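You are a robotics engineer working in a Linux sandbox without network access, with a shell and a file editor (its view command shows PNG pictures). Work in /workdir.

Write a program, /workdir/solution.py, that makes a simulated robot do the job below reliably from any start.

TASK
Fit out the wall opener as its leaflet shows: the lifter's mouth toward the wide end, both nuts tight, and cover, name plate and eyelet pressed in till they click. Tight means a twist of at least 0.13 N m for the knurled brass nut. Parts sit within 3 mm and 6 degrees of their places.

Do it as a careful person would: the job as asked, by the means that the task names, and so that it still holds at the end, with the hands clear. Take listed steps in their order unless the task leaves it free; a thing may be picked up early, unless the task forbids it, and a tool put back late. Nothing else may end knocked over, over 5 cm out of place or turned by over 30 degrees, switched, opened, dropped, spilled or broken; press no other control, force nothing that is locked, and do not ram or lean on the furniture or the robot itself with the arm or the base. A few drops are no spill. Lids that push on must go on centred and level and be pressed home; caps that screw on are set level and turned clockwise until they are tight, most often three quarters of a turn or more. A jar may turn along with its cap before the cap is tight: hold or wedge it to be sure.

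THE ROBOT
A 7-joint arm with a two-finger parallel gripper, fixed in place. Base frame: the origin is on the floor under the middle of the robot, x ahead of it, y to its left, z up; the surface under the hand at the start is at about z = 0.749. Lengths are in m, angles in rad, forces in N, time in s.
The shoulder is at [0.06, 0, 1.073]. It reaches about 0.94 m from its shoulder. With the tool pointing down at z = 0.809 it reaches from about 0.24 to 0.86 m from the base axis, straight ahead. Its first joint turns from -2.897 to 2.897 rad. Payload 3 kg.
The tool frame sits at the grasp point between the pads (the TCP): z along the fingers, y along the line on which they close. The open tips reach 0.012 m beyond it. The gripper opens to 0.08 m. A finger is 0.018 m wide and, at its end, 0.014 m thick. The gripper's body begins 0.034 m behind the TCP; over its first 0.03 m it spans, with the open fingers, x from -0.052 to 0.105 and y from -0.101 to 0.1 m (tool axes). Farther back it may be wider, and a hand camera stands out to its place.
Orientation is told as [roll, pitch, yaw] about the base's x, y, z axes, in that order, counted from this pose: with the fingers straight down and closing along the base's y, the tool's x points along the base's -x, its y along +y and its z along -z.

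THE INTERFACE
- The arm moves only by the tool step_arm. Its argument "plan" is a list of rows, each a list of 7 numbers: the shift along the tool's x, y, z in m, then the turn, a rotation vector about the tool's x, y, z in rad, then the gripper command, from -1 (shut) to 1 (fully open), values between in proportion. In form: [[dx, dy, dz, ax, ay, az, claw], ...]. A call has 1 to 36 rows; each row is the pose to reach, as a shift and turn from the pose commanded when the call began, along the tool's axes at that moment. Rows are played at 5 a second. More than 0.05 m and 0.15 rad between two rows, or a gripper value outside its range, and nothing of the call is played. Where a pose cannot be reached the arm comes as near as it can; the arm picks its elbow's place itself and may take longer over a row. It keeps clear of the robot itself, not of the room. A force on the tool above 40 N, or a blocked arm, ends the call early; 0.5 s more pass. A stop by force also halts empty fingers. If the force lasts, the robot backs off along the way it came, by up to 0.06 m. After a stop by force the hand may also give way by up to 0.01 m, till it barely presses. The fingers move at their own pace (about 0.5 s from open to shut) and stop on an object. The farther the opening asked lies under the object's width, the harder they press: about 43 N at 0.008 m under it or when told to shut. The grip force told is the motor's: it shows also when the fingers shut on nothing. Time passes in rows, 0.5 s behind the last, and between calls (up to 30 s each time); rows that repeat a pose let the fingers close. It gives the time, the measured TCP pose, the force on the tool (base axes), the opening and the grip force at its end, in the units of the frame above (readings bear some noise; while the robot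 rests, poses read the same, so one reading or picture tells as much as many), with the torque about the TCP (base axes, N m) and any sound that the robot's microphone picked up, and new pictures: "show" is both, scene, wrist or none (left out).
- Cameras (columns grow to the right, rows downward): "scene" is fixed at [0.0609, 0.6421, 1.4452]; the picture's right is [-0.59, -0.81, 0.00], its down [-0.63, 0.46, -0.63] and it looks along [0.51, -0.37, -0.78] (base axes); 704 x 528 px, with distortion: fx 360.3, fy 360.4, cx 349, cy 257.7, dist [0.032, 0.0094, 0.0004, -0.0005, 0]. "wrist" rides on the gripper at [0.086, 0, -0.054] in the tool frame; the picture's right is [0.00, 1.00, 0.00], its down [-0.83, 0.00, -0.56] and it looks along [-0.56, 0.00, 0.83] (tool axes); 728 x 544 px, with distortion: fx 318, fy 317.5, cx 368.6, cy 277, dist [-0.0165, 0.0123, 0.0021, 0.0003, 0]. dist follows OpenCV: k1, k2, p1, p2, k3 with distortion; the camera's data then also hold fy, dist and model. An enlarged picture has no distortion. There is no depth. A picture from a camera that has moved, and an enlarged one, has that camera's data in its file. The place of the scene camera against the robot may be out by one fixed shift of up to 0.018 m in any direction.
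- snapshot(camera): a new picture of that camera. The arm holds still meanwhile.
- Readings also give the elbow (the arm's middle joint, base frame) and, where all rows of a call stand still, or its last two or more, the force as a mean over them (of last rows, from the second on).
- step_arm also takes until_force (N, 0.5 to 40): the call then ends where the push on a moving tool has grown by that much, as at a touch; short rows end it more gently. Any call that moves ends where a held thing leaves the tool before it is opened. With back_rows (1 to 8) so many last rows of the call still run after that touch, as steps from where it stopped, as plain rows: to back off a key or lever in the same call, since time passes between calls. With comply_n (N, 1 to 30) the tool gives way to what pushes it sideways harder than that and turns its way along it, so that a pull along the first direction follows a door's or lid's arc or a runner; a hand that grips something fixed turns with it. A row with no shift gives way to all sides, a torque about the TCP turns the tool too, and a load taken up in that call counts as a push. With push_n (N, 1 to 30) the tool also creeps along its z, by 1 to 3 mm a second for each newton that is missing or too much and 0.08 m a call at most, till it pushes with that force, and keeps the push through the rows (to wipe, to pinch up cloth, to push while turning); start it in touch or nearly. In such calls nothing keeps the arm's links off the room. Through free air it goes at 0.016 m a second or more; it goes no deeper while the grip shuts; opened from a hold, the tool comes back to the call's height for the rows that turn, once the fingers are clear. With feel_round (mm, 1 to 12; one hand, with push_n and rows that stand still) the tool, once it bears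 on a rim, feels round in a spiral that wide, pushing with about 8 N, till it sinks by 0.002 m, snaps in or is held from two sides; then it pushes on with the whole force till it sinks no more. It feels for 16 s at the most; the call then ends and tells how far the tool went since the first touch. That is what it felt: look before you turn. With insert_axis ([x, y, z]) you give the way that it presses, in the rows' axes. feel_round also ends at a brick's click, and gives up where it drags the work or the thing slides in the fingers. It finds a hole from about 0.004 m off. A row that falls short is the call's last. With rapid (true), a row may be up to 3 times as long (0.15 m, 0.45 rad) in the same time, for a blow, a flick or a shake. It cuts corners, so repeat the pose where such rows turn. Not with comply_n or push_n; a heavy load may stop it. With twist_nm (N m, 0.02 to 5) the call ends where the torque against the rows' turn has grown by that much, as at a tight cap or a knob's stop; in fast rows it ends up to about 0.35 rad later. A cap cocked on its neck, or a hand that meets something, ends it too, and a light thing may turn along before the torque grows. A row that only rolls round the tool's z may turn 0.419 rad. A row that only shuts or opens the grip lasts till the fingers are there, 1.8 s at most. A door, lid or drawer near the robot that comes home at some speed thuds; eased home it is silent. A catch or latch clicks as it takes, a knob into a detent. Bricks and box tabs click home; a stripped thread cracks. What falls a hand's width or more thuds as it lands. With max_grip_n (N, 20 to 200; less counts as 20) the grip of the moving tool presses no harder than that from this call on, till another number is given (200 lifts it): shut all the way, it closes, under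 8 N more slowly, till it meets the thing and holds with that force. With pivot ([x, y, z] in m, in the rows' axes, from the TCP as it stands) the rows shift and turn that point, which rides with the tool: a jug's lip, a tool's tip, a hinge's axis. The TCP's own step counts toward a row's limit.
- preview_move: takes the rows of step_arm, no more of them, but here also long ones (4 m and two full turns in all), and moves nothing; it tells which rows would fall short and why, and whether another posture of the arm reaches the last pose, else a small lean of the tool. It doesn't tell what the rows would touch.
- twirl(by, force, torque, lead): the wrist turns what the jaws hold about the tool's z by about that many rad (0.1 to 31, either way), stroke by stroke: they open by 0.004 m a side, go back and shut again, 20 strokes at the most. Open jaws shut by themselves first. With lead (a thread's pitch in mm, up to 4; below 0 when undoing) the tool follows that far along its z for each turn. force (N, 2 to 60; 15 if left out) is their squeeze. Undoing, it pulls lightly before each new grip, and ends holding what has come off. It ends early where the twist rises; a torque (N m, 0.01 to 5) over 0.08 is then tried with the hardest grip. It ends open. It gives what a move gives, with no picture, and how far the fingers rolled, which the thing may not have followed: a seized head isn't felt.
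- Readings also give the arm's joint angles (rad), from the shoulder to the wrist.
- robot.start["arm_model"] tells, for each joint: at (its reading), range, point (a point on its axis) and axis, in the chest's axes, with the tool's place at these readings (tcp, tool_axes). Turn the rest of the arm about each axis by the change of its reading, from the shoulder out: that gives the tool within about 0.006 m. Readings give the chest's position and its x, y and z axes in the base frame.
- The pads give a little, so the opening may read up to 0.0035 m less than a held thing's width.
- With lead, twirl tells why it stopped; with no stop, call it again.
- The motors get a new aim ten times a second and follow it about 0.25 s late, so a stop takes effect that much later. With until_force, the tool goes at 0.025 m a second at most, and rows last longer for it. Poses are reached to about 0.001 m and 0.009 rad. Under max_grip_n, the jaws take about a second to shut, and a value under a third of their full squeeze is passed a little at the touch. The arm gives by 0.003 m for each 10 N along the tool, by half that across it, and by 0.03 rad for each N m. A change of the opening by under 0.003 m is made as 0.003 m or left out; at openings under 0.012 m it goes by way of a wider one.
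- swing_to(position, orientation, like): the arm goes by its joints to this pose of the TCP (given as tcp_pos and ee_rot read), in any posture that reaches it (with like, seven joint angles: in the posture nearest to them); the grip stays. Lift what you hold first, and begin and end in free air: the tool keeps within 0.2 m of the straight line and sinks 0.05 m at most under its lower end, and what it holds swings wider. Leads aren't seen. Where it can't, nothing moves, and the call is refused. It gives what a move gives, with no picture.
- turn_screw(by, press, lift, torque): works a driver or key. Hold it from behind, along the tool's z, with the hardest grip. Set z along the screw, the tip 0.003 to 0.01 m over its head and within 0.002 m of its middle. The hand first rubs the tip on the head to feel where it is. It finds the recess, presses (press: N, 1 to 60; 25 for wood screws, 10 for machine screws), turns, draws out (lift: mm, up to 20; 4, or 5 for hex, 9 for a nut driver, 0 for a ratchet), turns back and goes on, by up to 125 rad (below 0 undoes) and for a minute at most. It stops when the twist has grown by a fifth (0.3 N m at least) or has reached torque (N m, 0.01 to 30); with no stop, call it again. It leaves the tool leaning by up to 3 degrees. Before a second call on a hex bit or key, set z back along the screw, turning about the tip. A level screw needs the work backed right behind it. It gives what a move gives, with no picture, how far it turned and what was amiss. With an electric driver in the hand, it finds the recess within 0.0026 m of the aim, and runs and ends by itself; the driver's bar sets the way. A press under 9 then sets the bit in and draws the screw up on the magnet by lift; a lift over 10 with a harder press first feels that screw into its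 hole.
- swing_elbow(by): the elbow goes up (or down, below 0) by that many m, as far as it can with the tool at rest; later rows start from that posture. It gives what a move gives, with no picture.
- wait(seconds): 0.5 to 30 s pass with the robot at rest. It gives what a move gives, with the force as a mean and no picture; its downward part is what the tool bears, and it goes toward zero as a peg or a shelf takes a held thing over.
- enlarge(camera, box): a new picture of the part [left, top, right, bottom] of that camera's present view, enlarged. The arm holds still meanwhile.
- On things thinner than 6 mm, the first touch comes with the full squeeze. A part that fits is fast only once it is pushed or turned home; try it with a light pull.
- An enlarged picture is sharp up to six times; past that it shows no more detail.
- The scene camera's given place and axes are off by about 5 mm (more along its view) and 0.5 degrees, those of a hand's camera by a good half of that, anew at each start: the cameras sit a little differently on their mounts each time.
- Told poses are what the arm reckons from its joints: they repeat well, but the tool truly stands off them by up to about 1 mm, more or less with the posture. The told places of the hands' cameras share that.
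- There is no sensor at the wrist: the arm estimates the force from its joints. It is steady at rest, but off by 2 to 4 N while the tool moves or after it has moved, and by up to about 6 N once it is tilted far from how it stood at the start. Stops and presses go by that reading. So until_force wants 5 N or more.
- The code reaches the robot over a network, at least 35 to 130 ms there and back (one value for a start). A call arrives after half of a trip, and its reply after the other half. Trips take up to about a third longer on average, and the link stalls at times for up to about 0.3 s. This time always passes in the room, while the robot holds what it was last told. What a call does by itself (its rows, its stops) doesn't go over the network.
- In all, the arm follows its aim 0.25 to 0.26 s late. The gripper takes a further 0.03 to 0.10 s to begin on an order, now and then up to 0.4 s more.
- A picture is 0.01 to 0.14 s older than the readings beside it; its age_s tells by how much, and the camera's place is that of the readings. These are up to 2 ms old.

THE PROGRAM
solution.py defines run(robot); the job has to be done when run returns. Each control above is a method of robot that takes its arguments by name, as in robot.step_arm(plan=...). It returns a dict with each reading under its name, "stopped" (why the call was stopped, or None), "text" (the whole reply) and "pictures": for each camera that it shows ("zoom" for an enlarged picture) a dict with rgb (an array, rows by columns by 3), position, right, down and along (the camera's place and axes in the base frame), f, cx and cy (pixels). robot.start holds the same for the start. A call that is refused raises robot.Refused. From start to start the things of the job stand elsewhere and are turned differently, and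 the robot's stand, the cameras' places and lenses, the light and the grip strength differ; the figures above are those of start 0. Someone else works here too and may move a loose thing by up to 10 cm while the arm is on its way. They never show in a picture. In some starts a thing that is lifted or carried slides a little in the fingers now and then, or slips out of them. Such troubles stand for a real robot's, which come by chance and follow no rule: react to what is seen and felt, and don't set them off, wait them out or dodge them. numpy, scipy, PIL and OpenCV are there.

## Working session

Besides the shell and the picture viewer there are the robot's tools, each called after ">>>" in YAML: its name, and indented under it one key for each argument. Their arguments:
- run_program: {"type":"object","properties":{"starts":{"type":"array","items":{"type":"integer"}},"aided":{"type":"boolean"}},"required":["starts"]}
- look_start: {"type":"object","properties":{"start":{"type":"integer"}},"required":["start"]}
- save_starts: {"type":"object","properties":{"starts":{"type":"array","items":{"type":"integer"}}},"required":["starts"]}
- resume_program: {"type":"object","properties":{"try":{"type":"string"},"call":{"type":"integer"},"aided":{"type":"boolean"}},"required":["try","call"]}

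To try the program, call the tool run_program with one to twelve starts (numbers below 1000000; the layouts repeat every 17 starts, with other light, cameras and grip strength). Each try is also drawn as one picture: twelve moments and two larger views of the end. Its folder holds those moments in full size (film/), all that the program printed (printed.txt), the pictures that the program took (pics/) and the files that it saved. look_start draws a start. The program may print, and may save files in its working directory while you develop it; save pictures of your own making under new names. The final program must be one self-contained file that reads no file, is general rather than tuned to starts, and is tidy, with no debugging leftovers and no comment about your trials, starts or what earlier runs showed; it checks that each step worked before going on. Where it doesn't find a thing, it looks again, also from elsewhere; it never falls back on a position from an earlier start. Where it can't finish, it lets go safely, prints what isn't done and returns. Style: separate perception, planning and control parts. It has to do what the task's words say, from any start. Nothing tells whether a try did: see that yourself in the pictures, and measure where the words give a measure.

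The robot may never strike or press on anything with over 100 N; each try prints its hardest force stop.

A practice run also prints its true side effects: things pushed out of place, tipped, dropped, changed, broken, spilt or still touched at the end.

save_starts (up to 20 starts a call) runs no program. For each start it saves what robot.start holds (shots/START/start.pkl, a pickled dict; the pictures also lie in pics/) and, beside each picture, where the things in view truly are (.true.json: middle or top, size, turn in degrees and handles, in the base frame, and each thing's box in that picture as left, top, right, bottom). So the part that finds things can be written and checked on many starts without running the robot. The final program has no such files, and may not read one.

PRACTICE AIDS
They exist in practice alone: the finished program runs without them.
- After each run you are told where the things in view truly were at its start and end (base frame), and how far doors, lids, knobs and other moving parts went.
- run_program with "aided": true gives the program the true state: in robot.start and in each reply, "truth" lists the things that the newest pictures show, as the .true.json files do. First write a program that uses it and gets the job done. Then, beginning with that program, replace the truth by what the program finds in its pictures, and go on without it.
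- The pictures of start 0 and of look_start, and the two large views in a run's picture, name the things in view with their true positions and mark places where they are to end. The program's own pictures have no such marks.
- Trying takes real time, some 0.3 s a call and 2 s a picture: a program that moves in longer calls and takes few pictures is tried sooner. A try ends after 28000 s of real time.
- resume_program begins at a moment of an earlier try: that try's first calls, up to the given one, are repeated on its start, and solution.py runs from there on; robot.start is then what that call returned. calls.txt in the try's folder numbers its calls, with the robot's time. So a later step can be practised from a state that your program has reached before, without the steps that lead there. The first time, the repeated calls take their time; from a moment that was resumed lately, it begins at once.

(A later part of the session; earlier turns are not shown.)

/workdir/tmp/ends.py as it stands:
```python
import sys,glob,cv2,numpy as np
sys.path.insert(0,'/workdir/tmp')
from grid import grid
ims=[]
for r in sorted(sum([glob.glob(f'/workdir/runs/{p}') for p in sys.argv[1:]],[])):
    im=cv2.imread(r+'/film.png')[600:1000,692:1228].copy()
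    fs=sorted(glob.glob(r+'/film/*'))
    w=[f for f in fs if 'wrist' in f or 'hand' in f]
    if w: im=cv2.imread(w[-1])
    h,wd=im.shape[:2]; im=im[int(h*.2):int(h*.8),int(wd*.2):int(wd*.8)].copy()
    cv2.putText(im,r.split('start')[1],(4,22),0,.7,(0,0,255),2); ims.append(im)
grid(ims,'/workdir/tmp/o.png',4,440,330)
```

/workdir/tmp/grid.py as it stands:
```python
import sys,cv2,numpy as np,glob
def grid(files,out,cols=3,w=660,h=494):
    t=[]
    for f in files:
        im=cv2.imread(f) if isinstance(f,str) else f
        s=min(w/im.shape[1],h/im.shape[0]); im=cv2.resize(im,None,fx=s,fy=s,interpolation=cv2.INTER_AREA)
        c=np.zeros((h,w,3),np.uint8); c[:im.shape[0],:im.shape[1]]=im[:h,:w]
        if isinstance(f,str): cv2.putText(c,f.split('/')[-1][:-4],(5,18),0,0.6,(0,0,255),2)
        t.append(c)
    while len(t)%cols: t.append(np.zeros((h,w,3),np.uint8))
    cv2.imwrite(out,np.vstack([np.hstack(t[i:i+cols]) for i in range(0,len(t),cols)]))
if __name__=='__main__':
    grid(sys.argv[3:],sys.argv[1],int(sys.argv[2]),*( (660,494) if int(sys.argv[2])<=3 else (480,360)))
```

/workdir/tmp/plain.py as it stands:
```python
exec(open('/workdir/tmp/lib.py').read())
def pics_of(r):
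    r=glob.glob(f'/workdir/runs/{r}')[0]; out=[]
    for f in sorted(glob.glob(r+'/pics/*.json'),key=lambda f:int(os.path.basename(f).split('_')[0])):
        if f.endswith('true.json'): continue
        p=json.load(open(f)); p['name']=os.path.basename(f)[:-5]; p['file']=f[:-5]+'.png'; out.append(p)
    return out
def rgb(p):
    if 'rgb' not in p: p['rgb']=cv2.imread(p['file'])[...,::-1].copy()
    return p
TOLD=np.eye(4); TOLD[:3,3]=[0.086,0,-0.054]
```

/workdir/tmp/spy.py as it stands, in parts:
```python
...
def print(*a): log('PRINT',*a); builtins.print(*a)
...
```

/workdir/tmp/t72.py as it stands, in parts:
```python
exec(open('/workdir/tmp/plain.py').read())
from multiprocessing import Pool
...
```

>>> run_program:
  starts: [312,313,314,315,316,317,318,319]

```text
start 312: the program ran to its end; ended at 952 s after 373 calls; force stops 0; side effects: none; picture: runs/058_start312/film.png
truly, at the start (base frame, m): pot magnet middle [0.498, 0.265, 0.745], turned -5.0 degrees; hooded iron lifter middle [0.424, 0.512, 0.752], turned -14.0 degrees; walnut magnet cover middle [0.481, 0.43, 0.748], turned 22.0 degrees; green name plate middle [0.395, 0.356, 0.747], turned -64.0 degrees; brass hanging eyelet middle [0.431, 0.611, 0.748], turned -132.0 degrees; knurled brass nut middle [0.501, 0.362, 0.748], turned 164.0 degrees; knurled brass nut middle [0.416, 0.299, 0.748], turned 92.0 degrees; walnut slat middle [0.55, 0.003, 0.758], turned -90.0 degrees; pine slat middle [0.55, 0.04, 0.758], turned -90.0 degrees; walnut slat middle [0.55, -0.035, 0.758], turned -90.0 degrees; pine slat middle [0.55, 0.078, 0.758], turned -90.0 degrees; pine slat middle [0.55, -0.072, 0.758], turned -90.0 degrees; caddy cross divider middle [0.463, 0.16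, 0.779], turned 0.0 degrees; caddy end panel middle [0.485, 0.205, 0.808], turned 0.0 degrees; pine slat middle [0.55, 0.115, 0.758], turned -90.0 degrees; caddy end panel middle [0.643, 0.16, 0.808], turned 0.0 degrees
truly, at the end (base frame, m): hooded iron lifter middle [0.63, 0.497, 0.781], turned -91.0 degrees; walnut magnet cover middle [0.629, 0.409, 0.772], turned 10.0 degrees; green name plate middle [0.629, 0.353, 0.771], turned -91.0 degrees; brass hanging eyelet middle [0.631, 0.577, 0.769], turned 173.0 degrees; knurled brass nut middle [0.63, 0.461, 0.783], turned 120.0 degrees; knurled brass nut middle [0.63, 0.533, 0.783], turned -115.0 degrees; opener plaque middle [0.63, 0.461, 0.766], turned -91.0 degrees; caddy end panel middle [0.485, 0.205, 0.808], turned 0.0 degrees; caddy cross divider middle [0.665, 0.205, 0.779], turned 0.0 degrees; leaflet middle [0.899, 0.46, 0.873], turned -90.0 degrees; caddy end panel middle [0.643, 0.16, 0.808], turned 0.0 degrees; caddy cross divider middle [0.463, 0.16, 0.779], turned 0.0 degrees; pine slat middle [0.55, 0.115, 0.758], turned -90.0 degrees
truly, parts that move: brown carton right bottom flap turns from 90 (shut) to 0 (open) degrees: -0 at the start, -0 to -0 on the way, -0 at the end; brown carton right wall turns from 90 (shut) to 0 (open) degrees: 2 at the start, 2 to 2 on the way, 2 at the end
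The wall opener is fitted out.

start 313: the program ran to its end; ended at 1058 s after 432 calls; force stops 0; side effects: none; picture: runs/058_start313/film.png
truly, at the start (base frame, m): pot magnet middle [0.369, 0.729, 0.745], turned 66.0 degrees; hooded iron lifter middle [0.362, 0.643, 0.752], turned -163.0 degrees; walnut magnet cover middle [0.429, 0.405, 0.748], turned -172.0 degrees; green name plate middle [0.356, 0.546, 0.747], turned -93.0 degrees; brass hanging eyelet middle [0.461, 0.582, 0.748], turned -86.0 degrees; knurled brass nut middle [0.382, 0.476, 0.748], turned -164.0 degrees; knurled brass nut middle [0.353, 0.386, 0.748], turned 119.0 degrees; caddy end panel middle [0.593, 0.26, 0.808], turned 0.0 degrees; caddy end panel middle [0.435, 0.305, 0.808], turned 0.0 degrees; caddy cross divider middle [0.413, 0.26, 0.779], turned 0.0 degrees; pine slat middle [0.5, 0.216, 0.758], turned -90.0 degrees; pine slat middle [0.5, 0.178, 0.758], turned -90.0 degrees; pine slat middle [0.5, 0.141, 0.758], turned -90.0 degrees; caddy cross divider middle [0.615, 0.305, 0.779], turned 0.0 degrees; walnut slat middle [0.5, 0.103, 0.758], turned -90.0 degrees; walnut slat middle [0.5, 0.066, 0.758], turned -90.0 degrees
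truly, at the end (base frame, m): hooded iron lifter middle [0.58, 0.596, 0.781], turned -91.0 degrees; walnut magnet cover middle [0.58, 0.508, 0.772], turned -179.0 degrees; green name plate middle [0.579, 0.452, 0.771], turned -91.0 degrees; brass hanging eyelet middle [0.581, 0.677, 0.769], turned -15.0 degrees; knurled brass nut middle [0.58, 0.632, 0.783], turned 161.0 degrees; knurled brass nut middle [0.58, 0.56, 0.783], turned 26.0 degrees; opener plaque middle [0.58, 0.56, 0.766], turned -90.0 degrees; caddy end panel middle [0.435, 0.305, 0.808], turned 0.0 degrees; caddy cross divider middle [0.615, 0.305, 0.779], turned 0.0 degrees; leaflet middle [0.841, 0.56, 0.873], turned -91.0 degrees; caddy end panel middle [0.593, 0.26, 0.808], turned 0.0 degrees; caddy cross divider middle [0.413, 0.26, 0.779], turned 0.0 degrees; pine slat middle [0.5, 0.216, 0.758], turned -90.0 degrees
truly, parts that move: brown carton right bottom flap turns from 90 (shut) to 0 (open) degrees: -0 at the start, -0 to -0 on the way, -0 at the end; brown carton right wall turns from 90 (shut) to 0 (open) degrees: 2 at the start, 2 to 2 on the way, 2 at the end; brown carton back bottom flap turns from 90 (shut) to 0 (open) degrees: 0 at the start, 0 to 0 on the way, 0 at the end
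Setback: the nut slipped out of the fingers.
The wall opener is fitted out.

start 314: the program ran to its end; ended at 1669 s after 665 calls; force stops 0; side effects: none; picture: runs/058_start314/film.png
truly, at the start (base frame, m): pot magnet middle [0.459, 0.448, 0.745], turned -115.0 degrees; hooded iron lifter middle [0.465, 0.544, 0.752], turned -92.0 degrees; walnut magnet cover middle [0.408, 0.389, 0.748], turned -162.0 degrees; green name plate middle [0.496, 0.381, 0.747], turned -145.0 degrees; brass hanging eyelet middle [0.433, 0.681, 0.748], turned 23.0 degrees; knurled brass nut middle [0.478, 0.725, 0.748], turned -24.0 degrees; knurled brass nut middle [0.387, 0.461, 0.748], turned 47.0 degrees; caddy end panel middle [0.485, 0.305, 0.808], turned 0.0 degrees; caddy cross divider middle [0.463, 0.26, 0.779], turned 0.0 degrees; pine slat middle [0.55, 0.215, 0.758], turned -90.0 degrees; caddy end panel middle [0.643, 0.26, 0.808], turned 0.0 degrees; pine slat middle [0.55, 0.178, 0.758], turned -90.0 degrees; pine slat middle [0.55, 0.14, 0.758], turned -90.0 degrees; caddy cross divider middle [0.665, 0.305, 0.779], turned 0.0 degrees; walnut slat middle [0.55, 0.103, 0.758], turned -90.0 degrees; walnut slat middle [0.55, 0.065, 0.758], turned -90.0 degrees
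truly, at the end (base frame, m): hooded iron lifter middle [0.631, 0.596, 0.781], turned -90.0 degrees; walnut magnet cover middle [0.631, 0.508, 0.772], turned -168.0 degrees; green name plate middle [0.631, 0.452, 0.771], turned -90.0 degrees; brass hanging eyelet middle [0.631, 0.677, 0.769], turned 83.0 degrees; knurled brass nut middle [0.631, 0.56, 0.783], turned 170.0 degrees; knurled brass nut middle [0.631, 0.632, 0.783], turned 159.0 degrees; opener plaque middle [0.631, 0.56, 0.766], turned -90.0 degrees; caddy end panel middle [0.485, 0.305, 0.808], turned 0.0 degrees; leaflet middle [0.881, 0.562, 0.873], turned -92.0 degrees; caddy cross divider middle [0.665, 0.305, 0.779], turned 0.0 degrees; caddy end panel middle [0.643, 0.26, 0.808], turned 0.0 degrees; caddy cross divider middle [0.463, 0.26, 0.779], turned 0.0 degrees; pine slat middle [0.55, 0.215, 0.758], turned -90.0 degrees
truly, parts that move: brown carton right bottom flap turns from 90 (shut) to 0 (open) degrees: -0 at the start, -0 to -0 on the way, -0 at the end; brown carton right wall turns from 90 (shut) to 0 (open) degrees: 2 at the start, 2 to 2 on the way, 2 at the end; brown carton right top flap turns from 90 (shut) to 0 (open) degrees: -0 at the start, -0 to -0 on the way, -0 at the end
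Setback: the nut slipped out of the fingers.
Setback: the nut slipped out of the fingers.
Setback: the tumbled nut cannot be reached.
Setback: the nut slipped out of the fingers.
The wall opener is fitted out.

start 315: the program ran to its end; ended at 1045 s after 435 calls; force stops 0; side effects: none; picture: runs/058_start315/film.png
truly, at the start (base frame, m): pot magnet middle [0.351, 0.639, 0.745], turned -161.0 degrees; hooded iron lifter middle [0.346, 0.515, 0.752], turned -36.0 degrees; walnut magnet cover middle [0.381, 0.31, 0.748], turned -95.0 degrees; green name plate middle [0.313, 0.349, 0.747], turned -47.0 degrees; brass hanging eyelet middle [0.277, 0.599, 0.748], turned -155.0 degrees; knurled brass nut middle [0.377, 0.399, 0.748], turned 104.0 degrees; knurled brass nut middle [0.324, 0.257, 0.748], turned -147.0 degrees; caddy end panel middle [0.385, 0.205, 0.808], turned 0.0 degrees
truly, at the end (base frame, m): hooded iron lifter middle [0.53, 0.496, 0.781], turned -90.0 degrees; walnut magnet cover middle [0.529, 0.408, 0.772], turned -95.0 degrees; green name plate middle [0.529, 0.352, 0.771], turned -90.0 degrees; brass hanging eyelet middle [0.53, 0.577, 0.769], turned -159.0 degrees; knurled brass nut middle [0.53, 0.532, 0.783], turned 101.0 degrees; knurled brass nut middle [0.529, 0.46, 0.783], turned -146.0 degrees; opener plaque middle [0.529, 0.46, 0.766], turned -90.0 degrees; caddy end panel middle [0.385, 0.205, 0.808], turned 0.0 degrees; leaflet middle [0.782, 0.465, 0.873], turned -87.0 degrees; caddy cross divider middle [0.565, 0.205, 0.779], turned 0.0 degrees; caddy end panel middle [0.543, 0.16, 0.808], turned 0.0 degrees; caddy cross divider middle [0.363, 0.16, 0.779], turned 0.0 degrees; pine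 slat middle [0.45, 0.116, 0.758], turned -90.0 degrees
truly, parts that move: brown carton right bottom flap turns from 90 (shut) to 0 (open) degrees: -0 at the start, -0 to -0 on the way, -0 at the end; brown carton right wall turns from 90 (shut) to 0 (open) degrees: 2 at the start, 2 to 2 on the way, 2 at the end; brown carton back bottom flap turns from 90 (shut) to 0 (open) degrees: 0 at the start, 0 to 0 on the way, 0 at the end
Setback: the eyelet is no longer where it was.
The wall opener is fitted out.

start 316: the program ran to its end; ended at 1064 s after 415 calls; force stops 0; side effects: none; picture: runs/058_start316/film.png
truly, at the start (base frame, m): pot magnet middle [0.348, 0.312, 0.745], turned 39.0 degrees; hooded iron lifter middle [0.439, 0.695, 0.752], turned -135.0 degrees; walnut magnet cover middle [0.415, 0.384, 0.748], turned 62.0 degrees; green name plate middle [0.393, 0.581, 0.747], turned -111.0 degrees; brass hanging eyelet middle [0.386, 0.478, 0.748], turned 18.0 degrees; knurled brass nut middle [0.449, 0.517, 0.748], turned 108.0 degrees; knurled brass nut middle [0.454, 0.313, 0.748], turned 131.0 degrees; caddy end panel middle [0.435, 0.255, 0.808], turned 0.0 degrees; caddy cross divider middle [0.413, 0.21, 0.779], turned 0.0 degrees; caddy end panel middle [0.593, 0.21, 0.808], turned 0.0 degrees; pine slat middle [0.5, 0.165, 0.758], turned -90.0 degrees; pine slat middle [0.5, 0.128, 0.758], turned -90.0 degrees; pine slat middle [0.5, 0.09, 0.758], turned -90.0 degrees; caddy cross divider middle [0.615, 0.255, 0.779], turned 0.0 degrees; walnut slat middle [0.5, 0.053, 0.758], turned -90.0 degrees; walnut slat middle [0.5, 0.015, 0.758], turned -90.0 degrees
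truly, at the end (base frame, m): hooded iron lifter middle [0.58, 0.546, 0.781], turned -90.0 degrees; walnut magnet cover middle [0.579, 0.458, 0.772], turned 55.0 degrees; green name plate middle [0.579, 0.402, 0.771], turned -90.0 degrees; brass hanging eyelet middle [0.579, 0.627, 0.769], turned -59.0 degrees; knurled brass nut middle [0.579, 0.582, 0.783], turned 80.0 degrees; knurled brass nut middle [0.579, 0.51, 0.783], turned -61.0 degrees; opener plaque middle [0.579, 0.51, 0.766], turned -90.0 degrees; caddy end panel middle [0.435, 0.255, 0.808], turned 0.0 degrees; caddy cross divider middle [0.615, 0.255, 0.779], turned 0.0 degrees; caddy end panel middle [0.593, 0.21, 0.808], turned 0.0 degrees; leaflet middle [0.851, 0.511, 0.873], turned -88.0 degrees; caddy cross divider middle [0.413, 0.21, 0.779], turned 0.0 degrees; pine slat middle [0.5, 0.165, 0.758], turned -90.0 degrees
truly, parts that move: brown carton right bottom flap turns from 90 (shut) to 0 (open) degrees: -0 at the start, -0 to -0 on the way, -0 at the end; brown carton right wall turns from 90 (shut) to 0 (open) degrees: 2 at the start, 2 to 2 on the way, 2 at the end; brown carton right top flap turns from 90 (shut) to 0 (open) degrees: -0 at the start, -0 to -0 on the way, -0 at the end
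Setback: the magnet slipped out of the fingers.
The wall opener is fitted out.

start 317: the program ran to its end; ended at 976 s after 395 calls; force stops 0; side effects: none; picture: runs/058_start317/film.png
truly, at the start (base frame, m): pot magnet middle [0.49, 0.28, 0.745], turned 3.0 degrees; hooded iron lifter middle [0.436, 0.626, 0.752], turned -175.0 degrees; walnut magnet cover middle [0.398, 0.357, 0.748], turned 51.0 degrees; green name plate middle [0.458, 0.441, 0.747], turned 135.0 degrees; brass hanging eyelet middle [0.573, 0.658, 0.748], turned -22.0 degrees; knurled brass nut middle [0.46, 0.355, 0.748], turned -169.0 degrees; knurled brass nut middle [0.475, 0.569, 0.748], turned 157.0 degrees; pine slat middle [0.55, 0.041, 0.758], turned -90.0 degrees; walnut slat middle [0.55, 0.003, 0.758], turned -90.0 degrees; pine slat middle [0.55, 0.078, 0.758], turned -90.0 degrees; walnut slat middle [0.55, -0.034, 0.758], turned -90.0 degrees; caddy cross divider middle [0.463, 0.16, 0.779], turned 0.0 degrees; caddy end panel middle [0.485, 0.205, 0.808], turned 0.0 degrees; pine slat middle [0.55, 0.116, 0.758], turned -90.0 degrees; pine slat middle [0.55, -0.072, 0.758], turned -90.0 degrees; caddy end panel middle [0.643, 0.16, 0.808], turned 0.0 degrees
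truly, at the end (base frame, m): hooded iron lifter middle [0.629, 0.496, 0.781], turned -91.0 degrees; walnut magnet cover middle [0.629, 0.408, 0.772], turned 44.0 degrees; green name plate middle [0.629, 0.352, 0.771], turned -90.0 degrees; brass hanging eyelet middle [0.629, 0.577, 0.769], turned -29.0 degrees; knurled brass nut middle [0.629, 0.46, 0.783], turned -170.0 degrees; knurled brass nut middle [0.629, 0.532, 0.783], turned 143.0 degrees; opener plaque middle [0.629, 0.46, 0.766], turned -90.0 degrees; caddy end panel middle [0.485, 0.205, 0.808], turned 0.0 degrees; caddy cross divider middle [0.665, 0.205, 0.779], turned 0.0 degrees; caddy end panel middle [0.643, 0.16, 0.808], turned 0.0 degrees; leaflet middle [0.899, 0.46, 0.873], turned -90.0 degrees; caddy cross divider middle [0.463, 0.16, 0.779], turned 0.0 degrees; pine slat middle [0.55, 0.116, 0.758], turned -90.0 degrees
truly, parts that move: brown carton right wall turns from 90 (shut) to 0 (open) degrees: 2 at the start, 2 to 2 on the way, 2 at the end; brown carton right top flap turns from 90 (shut) to 0 (open) degrees: -0 at the start, -0 to -0 on the way, -0 at the end; brown carton right bottom flap turns from 90 (shut) to 0 (open) degrees: -0 at the start, -0 to -0 on the way, -0 at the end; brown carton back bottom flap turns from 90 (shut) to 0 (open) degrees: 0 at the start, 0 to 0 on the way, 0 at the end
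Setback: the magnet is no longer where it was.
The wall opener is fitted out.

start 318: the program ran to its end; ended at 1404 s after 585 calls; force stops 0; side effects: none; picture: runs/058_start318/film.png
truly, at the start (base frame, m): pot magnet middle [0.531, 0.406, 0.745], turned 61.0 degrees; hooded iron lifter middle [0.326, 0.463, 0.752], turned 89.0 degrees; walnut magnet cover middle [0.551, 0.48, 0.748], turned -23.0 degrees; green name plate middle [0.248, 0.454, 0.747], turned 69.0 degrees; brass hanging eyelet middle [0.24, 0.565, 0.748], turned 107.0 degrees; knurled brass nut middle [0.478, 0.506, 0.748], turned 69.0 degrees; knurled brass nut middle [0.472, 0.459, 0.748], turned -39.0 degrees; caddy end panel middle [0.695, 0.485, 0.808], turned 90.0 degrees; caddy cross divider middle [0.74, 0.463, 0.779], turned 90.0 degrees
truly, at the end (base frame, m): hooded iron lifter middle [0.404, 0.631, 0.781], turned -1.0 degrees; walnut magnet cover middle [0.492, 0.629, 0.772], turned -11.0 degrees; green name plate middle [0.548, 0.629, 0.771], turned -1.0 degrees; brass hanging eyelet middle [0.323, 0.631, 0.769], turned 58.0 degrees; knurled brass nut middle [0.368, 0.63, 0.783], turned -31.0 degrees; knurled brass nut middle [0.44, 0.63, 0.783], turned -145.0 degrees; opener plaque middle [0.44, 0.63, 0.766], turned -1.0 degrees; leaflet middle [0.44, 0.899, 0.873], turned 0.0 degrees; caddy end panel middle [0.695, 0.485, 0.808], turned 90.0 degrees; caddy cross divider middle [0.695, 0.665, 0.779], turned 90.0 degrees; caddy end panel middle [0.74, 0.643, 0.808], turned 90.0 degrees; shipping label middle [0.06, 0.655, 0.815], turned 0.0 degrees; caddy cross divider middle [0.74, 0.463, 0.779], turned 90.0 degrees
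truly, parts that move: brown carton right wall turns from 90 (shut) to 0 (open) degrees: 2 at the start, 2 to 2 on the way, 2 at the end; brown carton right bottom flap turns from 90 (shut) to 0 (open) degrees: -0 at the start, -0 to -0 on the way, -0 at the end; brown carton right top flap turns from 90 (shut) to 0 (open) degrees: -0 at the start, -0 to -0 on the way, -0 at the end; brown carton back bottom flap turns from 90 (shut) to 0 (open) degrees: 0 at the start, 0 to 0 on the way, 0 at the end; brown carton back wall turns from 90 (shut) to 0 (open) degrees: 178 at the start, 178 to 178 on the way, 178 at the end; brown carton back top flap turns from 90 (shut) to 0 (open) degrees: 0 at the start, 0 to 0 on the way, 0 at the end
Setback: the magnet slipped out of the fingers.
Setback: the eyelet is no longer where it was.
Setback: the eyelet slipped out of the fingers.
The wall opener is fitted out.

start 319: the program ran to its end; ended at 993 s after 396 calls; force stops 0; side effects: none; picture: runs/058_start319/film.png
truly, at the start (base frame, m): pot magnet middle [0.412, 0.443, 0.745], turned 53.0 degrees; hooded iron lifter middle [0.513, 0.713, 0.752], turned -2.0 degrees; walnut magnet cover middle [0.365, 0.359, 0.748], turned -34.0 degrees; green name plate middle [0.389, 0.517, 0.747], turned 32.0 degrees; brass hanging eyelet middle [0.457, 0.586, 0.748], turned 90.0 degrees; knurled brass nut middle [0.374, 0.581, 0.748], turned 118.0 degrees; knurled brass nut middle [0.328, 0.519, 0.748], turned -2.0 degrees; caddy end panel middle [0.435, 0.255, 0.808], turned 0.0 degrees; caddy cross divider middle [0.413, 0.21, 0.779], turned 0.0 degrees
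truly, at the end (base frame, m): hooded iron lifter middle [0.58, 0.546, 0.781], turned -91.0 degrees; walnut magnet cover middle [0.579, 0.458, 0.772], turned -39.0 degrees; green name plate middle [0.579, 0.402, 0.771], turned -90.0 degrees; brass hanging eyelet middle [0.58, 0.627, 0.769], turned 5.0 degrees; knurled brass nut middle [0.58, 0.582, 0.783], turned 106.0 degrees; knurled brass nut middle [0.58, 0.51, 0.783], turned -22.0 degrees; opener plaque middle [0.58, 0.51, 0.766], turned -90.0 degrees; caddy end panel middle [0.435, 0.255, 0.808], turned 0.0 degrees; caddy cross divider middle [0.615, 0.255, 0.779], turned 0.0 degrees; caddy end panel middle [0.593, 0.21, 0.808], turned 0.0 degrees; leaflet middle [0.851, 0.509, 0.873], turned -90.0 degrees; caddy cross divider middle [0.413, 0.21, 0.779], turned 0.0 degrees; pine slat middle [0.5, 0.166, 0.758], turned -90.0 degrees
truly, parts that move: brown carton right wall turns from 90 (shut) to 0 (open) degrees: 2 at the start, 2 to 2 on the way, 2 at the end; brown carton right top flap turns from 90 (shut) to 0 (open) degrees: -0 at the start, -0 to -0 on the way, -0 at the end; brown carton right bottom flap turns from 90 (shut) to 0 (open) degrees: -0 at the start, -0 to -0 on the way, -0 at the end
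The wall opener is fitted out.
```

```bash
cd /workdir; python tmp/ends.py '058_*'; cp tmp/o.png tmp/o2.png; python - <<'E'
exec(open('tmp/plain.py').read())
P=pics_of('058_start314')
Z=[p for p in P if 'zoom' in p['name'] and int(p['name'].split('_')[0])>150]
print(len(Z),[p['name'][:3] for p in Z])
ims=[]
for p in Z[-48:]:
    im=cv2.imread(p['file']); cv2.putText(im,p['name'][:3],(4,50),0,1.8,(0,0,255),4); ims.append(im)
grid(ims,'/workdir/tmp/o.png',8,220,165)
E
```

```text
57 ['156', '161', '173', '178', '180', '182', '184', '189', '191', '193', '195', '200', '205', '238', '243', '245', '247', '249', '267', '269', '271', '273', '278', '283', '288', '296', '301', '435', '441', '443', '445', '447', '460', '465', '467', '469', '471', '489', '491', '493', '495', '500', '505', '536', '541', '543', '545', '547', '564', '566', '568', '570', '574', '580', '587', '592', '719']
```

View /workdir/tmp/o2.png

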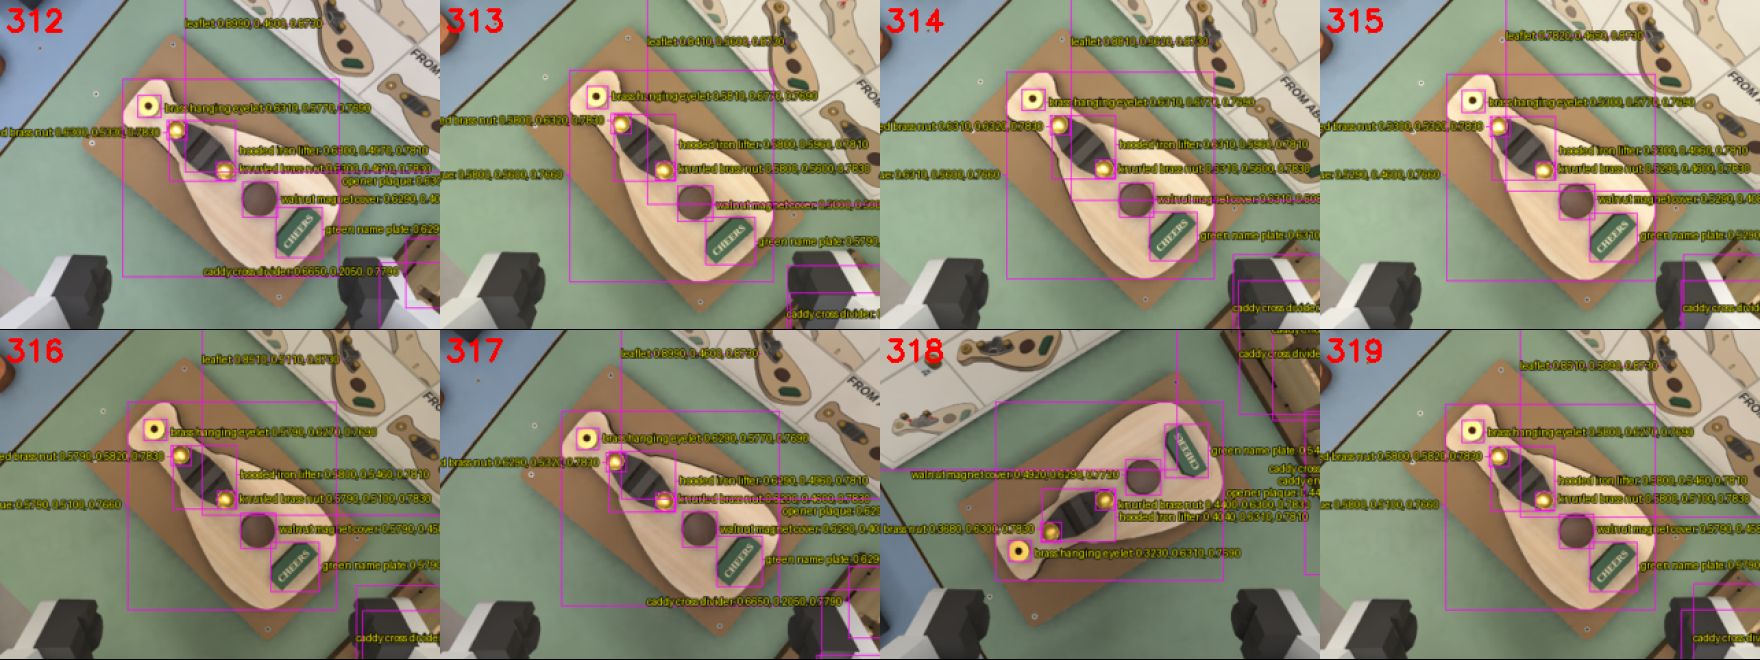

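View /workdir/tmp/o.png

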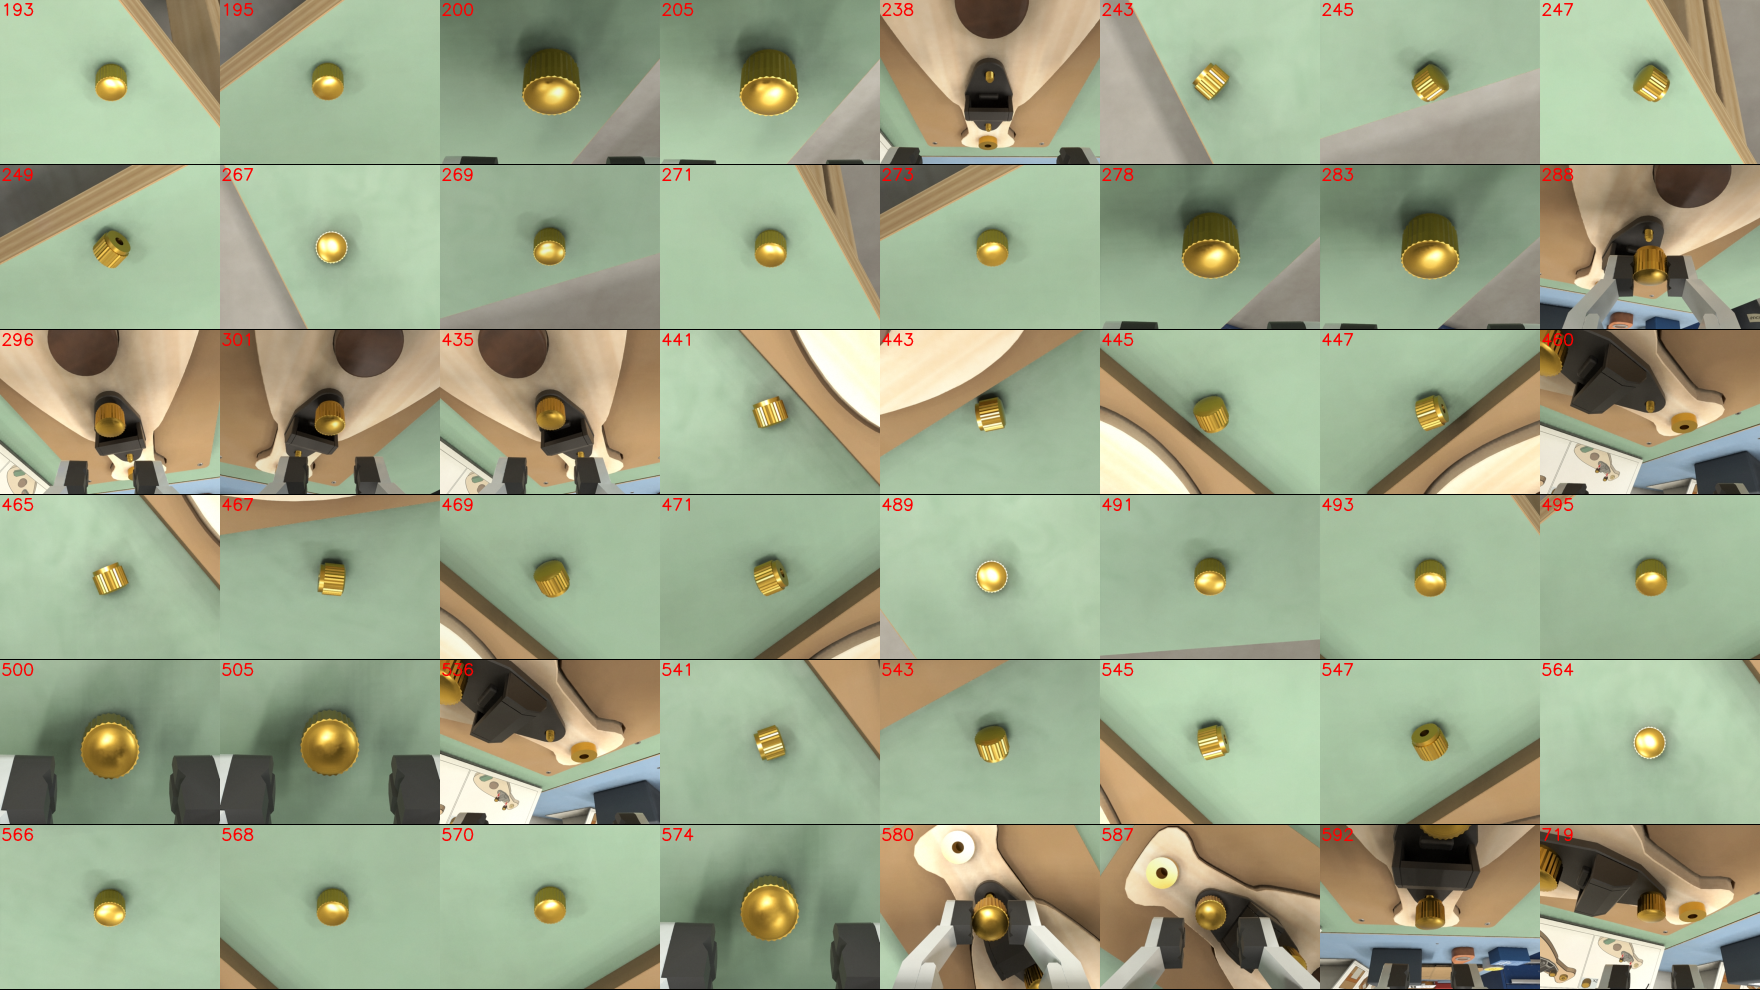

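>>> run_program:
  starts: [320,321,322,323,324,325,326,327]

```text
start 320: the program ran to its end; ended at 1062 s after 435 calls; force stops 0; side effects: none; picture: runs/059_start320/film.png
truly, at the start (base frame, m): pot magnet middle [0.342, 0.405, 0.745], turned -112.0 degrees; hooded iron lifter middle [0.303, 0.56, 0.752], turned 70.0 degrees; walnut magnet cover middle [0.435, 0.253, 0.748], turned -135.0 degrees; green name plate middle [0.393, 0.469, 0.747], turned -128.0 degrees; brass hanging eyelet middle [0.303, 0.273, 0.748], turned -158.0 degrees; knurled brass nut middle [0.379, 0.573, 0.748], turned -80.0 degrees; knurled brass nut middle [0.327, 0.334, 0.748], turned 45.0 degrees
truly, at the end (base frame, m): hooded iron lifter middle [0.53, 0.496, 0.781], turned -91.0 degrees; walnut magnet cover middle [0.529, 0.407, 0.772], turned -69.0 degrees; green name plate middle [0.529, 0.351, 0.771], turned -90.0 degrees; brass hanging eyelet middle [0.53, 0.576, 0.769], turned -156.0 degrees; knurled brass nut middle [0.529, 0.459, 0.783], turned -115.0 degrees; knurled brass nut middle [0.53, 0.531, 0.783], turned 23.0 degrees; opener plaque middle [0.529, 0.459, 0.766], turned -90.0 degrees; caddy end panel middle [0.385, 0.205, 0.808], turned 0.0 degrees; caddy cross divider middle [0.565, 0.205, 0.779], turned 0.0 degrees; caddy end panel middle [0.543, 0.16, 0.808], turned 0.0 degrees; leaflet middle [0.795, 0.47, 0.873], turned -90.0 degrees; caddy cross divider middle [0.363, 0.16, 0.779], turned 0.0 degrees; pine slat middle [0.45, 0.115, 0.758], turned -90.0 degrees
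Setback: the magnet is no longer where it was.
Setback: the lifter slipped out of the fingers.
The wall opener is fitted out.

start 321: the program ran to its end; ended at 967 s after 382 calls; force stops 0; side effects: none; picture: runs/059_start321/film.png
truly, at the start (base frame, m): pot magnet middle [0.196, 0.675, 0.745], turned 7.0 degrees; hooded iron lifter middle [0.209, 0.452, 0.752], turned 137.0 degrees; walnut magnet cover middle [0.546, 0.495, 0.748], turned -96.0 degrees; green name plate middle [0.397, 0.465, 0.747], turned -12.0 degrees; brass hanging eyelet middle [0.296, 0.533, 0.748], turned 48.0 degrees; knurled brass nut middle [0.449, 0.493, 0.748], turned -21.0 degrees; knurled brass nut middle [0.343, 0.459, 0.748], turned -55.0 degrees; caddy end panel middle [0.645, 0.535, 0.808], turned 90.0 degrees; caddy cross divider middle [0.69, 0.513, 0.779], turned 90.0 degrees
truly, at the end (base frame, m): hooded iron lifter middle [0.354, 0.681, 0.781], turned -1.0 degrees; walnut magnet cover middle [0.442, 0.679, 0.772], turned -78.0 degrees; green name plate middle [0.498, 0.679, 0.771], turned -1.0 degrees; brass hanging eyelet middle [0.273, 0.681, 0.769], turned 54.0 degrees; knurled brass nut middle [0.318, 0.68, 0.783], turned -123.0 degrees; knurled brass nut middle [0.39, 0.68, 0.783], turned 163.0 degrees; opener plaque middle [0.39, 0.68, 0.766], turned -1.0 degrees; caddy end panel middle [0.645, 0.535, 0.808], turned 90.0 degrees; caddy cross divider middle [0.645, 0.715, 0.779], turned 90.0 degrees; leaflet middle [0.387, 0.966, 0.873], turned 4.0 degrees; caddy end panel middle [0.69, 0.693, 0.808], turned 90.0 degrees; caddy cross divider middle [0.69, 0.513, 0.779], turned 90.0 degrees; shipping label middle [0.01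, 0.705, 0.815], turned 0.0 degrees
truly, parts that move: brown carton right bottom flap turns from 90 (shut) to 0 (open) degrees: -0 at the start, -0 to -0 on the way, -0 at the end; brown carton right wall turns from 90 (shut) to 0 (open) degrees: 2 at the start, 2 to 2 on the way, 2 at the end; brown carton back bottom flap turns from 90 (shut) to 0 (open) degrees: 0 at the start, 0 to 0 on the way, 0 at the end; brown carton right top flap turns from 90 (shut) to 0 (open) degrees: -0 at the start, -0 to -0 on the way, -0 at the end
The wall opener is fitted out.

start 322: the program ran to its end; ended at 1143 s after 460 calls; force stops 0; side effects: none; picture: runs/059_start322/film.png
truly, at the start (base frame, m): pot magnet middle [0.453, 0.586, 0.745], turned 89.0 degrees; hooded iron lifter middle [0.372, 0.643, 0.752], turned 127.0 degrees; walnut magnet cover middle [0.346, 0.392, 0.748], turned 22.0 degrees; green name plate middle [0.401, 0.522, 0.747], turned 143.0 degrees; brass hanging eyelet middle [0.452, 0.693, 0.748], turned 76.0 degrees; knurled brass nut middle [0.52, 0.702, 0.748], turned 50.0 degrees; knurled brass nut middle [0.433, 0.359, 0.748], turned -25.0 degrees; caddy end panel middle [0.435, 0.255, 0.808], turned 0.0 degrees; caddy end panel middle [0.593, 0.21, 0.808], turned 0.0 degrees; caddy cross divider middle [0.413, 0.21, 0.779], turned 0.0 degrees; pine slat middle [0.5, 0.166, 0.758], turned -90.0 degrees; pine slat middle [0.5, 0.128, 0.758], turned -90.0 degrees; pine slat middle [0.5, 0.091, 0.758], turned -90.0 degrees; caddy cross divider middle [0.615, 0.255, 0.779], turned 0.0 degrees; walnut slat middle [0.5, 0.053, 0.758], turned -90.0 degrees; walnut slat middle [0.5, 0.016, 0.758], turned -90.0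 degrees
truly, at the end (base frame, m): hooded iron lifter middle [0.579, 0.546, 0.781], turned -90.0 degrees; walnut magnet cover middle [0.579, 0.458, 0.772], turned 10.0 degrees; green name plate middle [0.579, 0.402, 0.771], turned -90.0 degrees; brass hanging eyelet middle [0.579, 0.627, 0.769], turned 114.0 degrees; knurled brass nut middle [0.579, 0.582, 0.783], turned 23.0 degrees; knurled brass nut middle [0.579, 0.51, 0.783], turned 179.0 degrees; opener plaque middle [0.579, 0.51, 0.766], turned -90.0 degrees; caddy end panel middle [0.435, 0.255, 0.808], turned 0.0 degrees; leaflet middle [0.834, 0.514, 0.873], turned -94.0 degrees; caddy cross divider middle [0.615, 0.255, 0.779], turned 0.0 degrees; caddy end panel middle [0.593, 0.21, 0.808], turned 0.0 degrees; caddy cross divider middle [0.413, 0.21, 0.779], turned 0.0 degrees; pine slat middle [0.5, 0.166, 0.758], turned -90.0 degrees
truly, parts that move: brown carton right wall turns from 90 (shut) to 0 (open) degrees: 2 at the start, 2 to 2 on the way, 2 at the end; brown carton right bottom flap turns from 90 (shut) to 0 (open) degrees: -0 at the start, -0 to -0 on the way, -0 at the end; brown carton right top flap turns from 90 (shut) to 0 (open) degrees: -0 at the start, -0 to -0 on the way, -0 at the end
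Setback: the eyelet is no longer where it was.
The wall opener is fitted out.

start 323: the program ran to its end; ended at 906 s after 368 calls; force stops 0; side effects: none; picture: runs/059_start323/film.png
truly, at the start (base frame, m): pot magnet middle [0.297, 0.403, 0.745], turned 110.0 degrees; hooded iron lifter middle [0.341, 0.674, 0.752], turned -149.0 degrees; walnut magnet cover middle [0.304, 0.31, 0.748], turned -168.0 degrees; green name plate middle [0.412, 0.479, 0.747], turned -25.0 degrees; brass hanging eyelet middle [0.355, 0.506, 0.748], turned 86.0 degrees; knurled brass nut middle [0.372, 0.36, 0.748], turned -114.0 degrees; knurled brass nut middle [0.356, 0.45, 0.748], turned 123.0 degrees
truly, at the end (base frame, m): hooded iron lifter middle [0.53, 0.496, 0.781], turned -91.0 degrees; walnut magnet cover middle [0.529, 0.408, 0.772], turned 180.0 degrees; green name plate middle [0.529, 0.352, 0.771], turned -90.0 degrees; brass hanging eyelet middle [0.53, 0.577, 0.769], turned 86.0 degrees; knurled brass nut middle [0.529, 0.532, 0.783], turned -116.0 degrees; knurled brass nut middle [0.529, 0.46, 0.783], turned 102.0 degrees; opener plaque middle [0.529, 0.46, 0.766], turned -90.0 degrees; caddy end panel middle [0.385, 0.205, 0.808], turned 0.0 degrees; caddy cross divider middle [0.565, 0.205, 0.779], turned 0.0 degrees; leaflet middle [0.792, 0.459, 0.873], turned -88.0 degrees; caddy end panel middle [0.543, 0.16, 0.808], turned 0.0 degrees; caddy cross divider middle [0.363, 0.16, 0.779], turned 0.0 degrees; pine slat middle [0.45, 0.116, 0.758], turned -90.0 degrees
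truly, parts that move: brown carton right bottom flap turns from 90 (shut) to 0 (open) degrees: -0 at the start, -0 to -0 on the way, -0 at the end; brown carton right wall turns from 90 (shut) to 0 (open) degrees: 2 at the start, 2 to 2 on the way, 2 at the end; brown carton back bottom flap turns from 90 (shut) to 0 (open) degrees: 0 at the start, 0 to 0 on the way, 0 at the end
The wall opener is fitted out.

start 324: the program ran to its end; ended at 1010 s after 416 calls; force stops 0; side effects: none; picture: runs/059_start324/film.png
truly, at the start (base frame, m): pot magnet middle [0.563, 0.623, 0.745], turned -34.0 degrees; hooded iron lifter middle [0.363, 0.464, 0.752], turned 94.0 degrees; walnut magnet cover middle [0.303, 0.205, 0.748], turned -74.0 degrees; green name plate middle [0.313, 0.357, 0.747], turned -136.0 degrees; brass hanging eyelet middle [0.375, 0.341, 0.748], turned -110.0 degrees; knurled brass nut middle [0.288, 0.267, 0.748], turned 139.0 degrees; knurled brass nut middle [0.383, 0.215, 0.748], turned 27.0 degrees; caddy end panel middle [0.385, 0.155, 0.808], turned 0.0 degrees; caddy end panel middle [0.543, 0.11, 0.808], turned 0.0 degrees; caddy cross divider middle [0.363, 0.11, 0.779], turned 0.0 degrees; caddy cross divider middle [0.565, 0.155, 0.779], turned 0.0 degrees; pine slat middle [0.45, 0.066, 0.758], turned -90.0 degrees; pine slat middle [0.45, 0.028, 0.758], turned -90.0 degrees; opener plaque middle [0.53, 0.41, 0.766], turned -90.0 degrees; pine slat middle [0.45, -0.009, 0.758], turned -90.0 degrees; walnut slat middle [0.45, -0.047, 0.758], turned -90.0 degrees
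truly, at the end (base frame, m): hooded iron lifter middle [0.529, 0.447, 0.781], turned -91.0 degrees; walnut magnet cover middle [0.529, 0.358, 0.772], turned -73.0 degrees; green name plate middle [0.529, 0.302, 0.771], turned -90.0 degrees; brass hanging eyelet middle [0.529, 0.527, 0.769], turned -109.0 degrees; knurled brass nut middle [0.529, 0.41, 0.783], turned 92.0 degrees; knurled brass nut middle [0.529, 0.482, 0.783], turned -112.0 degrees; opener plaque middle [0.529, 0.41, 0.766], turned -90.0 degrees; caddy end panel middle [0.385, 0.155, 0.808], turned 0.0 degrees; caddy cross divider middle [0.565, 0.155, 0.779], turned 0.0 degrees; caddy end panel middle [0.543, 0.11, 0.808], turned 0.0 degrees; leaflet middle [0.801, 0.411, 0.873], turned -91.0 degrees; caddy cross divider middle [0.363, 0.11, 0.779], turned 0.0 degrees; pine slat middle [0.45, 0.066, 0.758], turned -90.0 degrees
truly, parts that move: brown carton right top flap turns from 90 (shut) to 0 (open) degrees: -0 at the start, -0 to -0 on the way, -0 at the end; brown carton right wall turns from 90 (shut) to 0 (open) degrees: 2 at the start, 2 to 2 on the way, 2 at the end; brown carton right bottom flap turns from 90 (shut) to 0 (open) degrees: -0 at the start, -0 to -0 on the way, -0 at the end; brown carton back bottom flap turns from 90 (shut) to 0 (open) degrees: 0 at the start, 0 to 0 on the way, 0 at the end
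Setback: the magnet is no longer where it was.
The wall opener is fitted out.

start 325: the program ran to its end; ended at 1347 s after 550 calls; force stops 0; side effects: none; picture: runs/059_start325/film.png
truly, at the start (base frame, m): pot magnet middle [0.366, 0.325, 0.745], turned 72.0 degrees; hooded iron lifter middle [0.355, 0.597, 0.752], turned 91.0 degrees; walnut magnet cover middle [0.301, 0.311, 0.748], turned -80.0 degrees; green name plate middle [0.306, 0.434, 0.747], turned 157.0 degrees; brass hanging eyelet middle [0.313, 0.503, 0.748], turned 115.0 degrees; knurled brass nut middle [0.366, 0.463, 0.748], turned -105.0 degrees; knurled brass nut middle [0.41, 0.513, 0.748], turned -4.0 degrees; caddy end panel middle [0.543, 0.16, 0.808], turned 0.0 degrees; caddy end panel middle [0.385, 0.205, 0.808], turned 0.0 degrees; caddy cross divider middle [0.363, 0.16, 0.779], turned 0.0 degrees; pine slat middle [0.45, 0.116, 0.758], turned -90.0 degrees; caddy cross divider middle [0.565, 0.205, 0.779], turned 0.0 degrees; pine slat middle [0.45, 0.078, 0.758], turned -90.0 degrees; pine slat middle [0.45, 0.041, 0.758], turned -90.0 degrees; walnut slat middle [0.45, 0.003, 0.758], turned -90.0 degrees; walnut grip middle [0.607, 0.015, 0.765], turned -2.0 degrees
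truly, at the end (base frame, m): hooded iron lifter middle [0.53, 0.497, 0.781], turned -91.0 degrees; walnut magnet cover middle [0.529, 0.408, 0.772], turned -93.0 degrees; green name plate middle [0.529, 0.352, 0.771], turned -90.0 degrees; brass hanging eyelet middle [0.531, 0.577, 0.769], turned 102.0 degrees; knurled brass nut middle [0.53, 0.532, 0.783], turned -123.0 degrees; knurled brass nut middle [0.53, 0.46, 0.783], turned -106.0 degrees; opener plaque middle [0.53, 0.46, 0.766], turned -90.0 degrees; caddy end panel middle [0.385, 0.205, 0.808], turned 0.0 degrees; caddy cross divider middle [0.565, 0.205, 0.779], turned 0.0 degrees; leaflet middle [0.791, 0.468, 0.873], turned -90.0 degrees; caddy end panel middle [0.543, 0.16, 0.808], turned 0.0 degrees; pine slat middle [0.45, 0.116, 0.758], turned -90.0 degrees
truly, parts that move: brown carton right bottom flap turns from 90 (shut) to 0 (open) degrees: -0 at the start, -0 to -0 on the way, -0 at the end; brown carton right wall turns from 90 (shut) to 0 (open) degrees: 2 at the start, 2 to 2 on the way, 2 at the end
Setback: the magnet is no longer where it was.
Setback: the magnet slipped out of the fingers.
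Setback: the hand cannot get there.
Setback: the hand cannot get there.
Setback: the hand cannot get there.
The wall opener is fitted out.

start 326: the program ran to its end; ended at 933 s after 369 calls; force stops 0; side effects: none; picture: runs/059_start326/film.png
truly, at the start (base frame, m): pot magnet middle [0.507, 0.27, 0.745], turned -89.0 degrees; hooded iron lifter middle [0.459, 0.665, 0.752], turned -120.0 degrees; walnut magnet cover middle [0.49, 0.457, 0.748], turned 90.0 degrees; green name plate middle [0.456, 0.351, 0.747], turned -168.0 degrees; brass hanging eyelet middle [0.476, 0.578, 0.748], turned 47.0 degrees; knurled brass nut middle [0.426, 0.573, 0.748], turned -95.0 degrees; knurled brass nut middle [0.395, 0.322, 0.748], turned -36.0 degrees; caddy end panel middle [0.485, 0.205, 0.808], turned 0.0 degrees; caddy cross divider middle [0.463, 0.16, 0.779], turned 0.0 degrees; opener plaque middle [0.63, 0.46, 0.766], turned -90.0 degrees; caddy end panel middle [0.643, 0.16, 0.808], turned 0.0 degrees; caddy cross divider middle [0.665, 0.205, 0.779], turned 0.0 degrees; pine slat middle [0.55, 0.115, 0.758], turned -90.0 degrees; pine slat middle [0.55, 0.078, 0.758], turned -90.0 degrees
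truly, at the end (base frame, m): hooded iron lifter middle [0.629, 0.497, 0.781], turned -91.0 degrees; walnut magnet cover middle [0.629, 0.408, 0.772], turned 78.0 degrees; green name plate middle [0.629, 0.352, 0.771], turned -90.0 degrees; brass hanging eyelet middle [0.63, 0.577, 0.769], turned -7.0 degrees; knurled brass nut middle [0.63, 0.532, 0.783], turned -110.0 degrees; knurled brass nut middle [0.63, 0.46, 0.783], turned -16.0 degrees; opener plaque middle [0.63, 0.46, 0.766], turned -90.0 degrees; caddy end panel middle [0.485, 0.205, 0.808], turned 0.0 degrees; caddy cross divider middle [0.665, 0.205, 0.779], turned 0.0 degrees; caddy end panel middle [0.643, 0.16, 0.808], turned 0.0 degrees; leaflet middle [0.923, 0.467, 0.873], turned -89.0 degrees; caddy cross divider middle [0.463, 0.16, 0.779], turned 0.0 degrees; pine slat middle [0.55, 0.115, 0.758], turned -90.0 degrees
truly, parts that move: brown carton right bottom flap turns from 90 (shut) to 0 (open) degrees: -0 at the start, -0 to -0 on the way, -0 at the end; brown carton right wall turns from 90 (shut) to 0 (open) degrees: 2 at the start, 2 to 2 on the way, 2 at the end; brown carton back bottom flap turns from 90 (shut) to 0 (open) degrees: 0 at the start, 0 to 0 on the way, 0 at the end
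The wall opener is fitted out.

start 327: the program ran to its end; ended at 1269 s after 547 calls; force stops 0; side effects: none; picture: runs/059_start327/film.png
truly, at the start (base frame, m): pot magnet middle [0.553, 0.342, 0.745], turned 153.0 degrees; hooded iron lifter middle [0.366, 0.555, 0.752], turned -90.0 degrees; walnut magnet cover middle [0.546, 0.42, 0.748], turned -163.0 degrees; green name plate middle [0.44, 0.4, 0.747], turned -135.0 degrees; brass hanging eyelet middle [0.441, 0.67, 0.748], turned -147.0 degrees; knurled brass nut middle [0.46, 0.483, 0.748], turned 150.0 degrees; knurled brass nut middle [0.629, 0.349, 0.748], turned 80.0 degrees; blue fixings pack middle [0.251, 0.647, 0.755], turned -50.0 degrees; round balm tin middle [0.191, 0.707, 0.754], turned -45.0 degrees; cherry pocket opener middle [0.29, 0.75, 0.749], turned -42.0 degrees
truly, at the end (base frame, m): hooded iron lifter middle [0.59, 0.584, 0.781], turned -46.0 degrees; walnut magnet cover middle [0.652, 0.521, 0.772], turned 176.0 degrees; green name plate middle [0.691, 0.481, 0.771], turned -45.0 degrees; brass hanging eyelet middle [0.533, 0.641, 0.769], turned 152.0 degrees; knurled brass nut middle [0.615, 0.558, 0.783], turned 173.0 degrees; knurled brass nut middle [0.565, 0.609, 0.783], turned 76.0 degrees; opener plaque middle [0.615, 0.558, 0.766], turned -45.0 degrees; caddy end panel middle [0.693, 0.276, 0.808], turned 45.0 degrees; leaflet middle [0.805, 0.749, 0.873], turned -45.0 degrees; caddy cross divider middle [0.82, 0.403, 0.779], turned 45.0 degrees; caddy end panel middle [0.837, 0.356, 0.808], turned 45.0 degrees; caddy cross divider middle [0.709, 0.228, 0.779], turned 45.0 degrees
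truly, parts that move: brown carton right bottom flap turns from 90 (shut) to 0 (open) degrees: -0 at the start, -0 to -0 on the way, -0 at the end; brown carton right top flap turns from 90 (shut) to 0 (open) degrees: -0 at the start, -0 to -0 on the way, -0 at the end; brown carton right wall turns from 90 (shut) to 0 (open) degrees: 2 at the start, 2 to 2 on the way, 2 at the end; brown carton back bottom flap turns from 90 (shut) to 0 (open) degrees: 0 at the start, 0 to 0 on the way, 0 at the end
Setback: the nut slipped out of the fingers.
Setback: the nut slipped out of the fingers.
Setback: the nut slipped out of the fingers.
Setback: the nut slipped out of the fingers.
The wall opener is fitted out.
```

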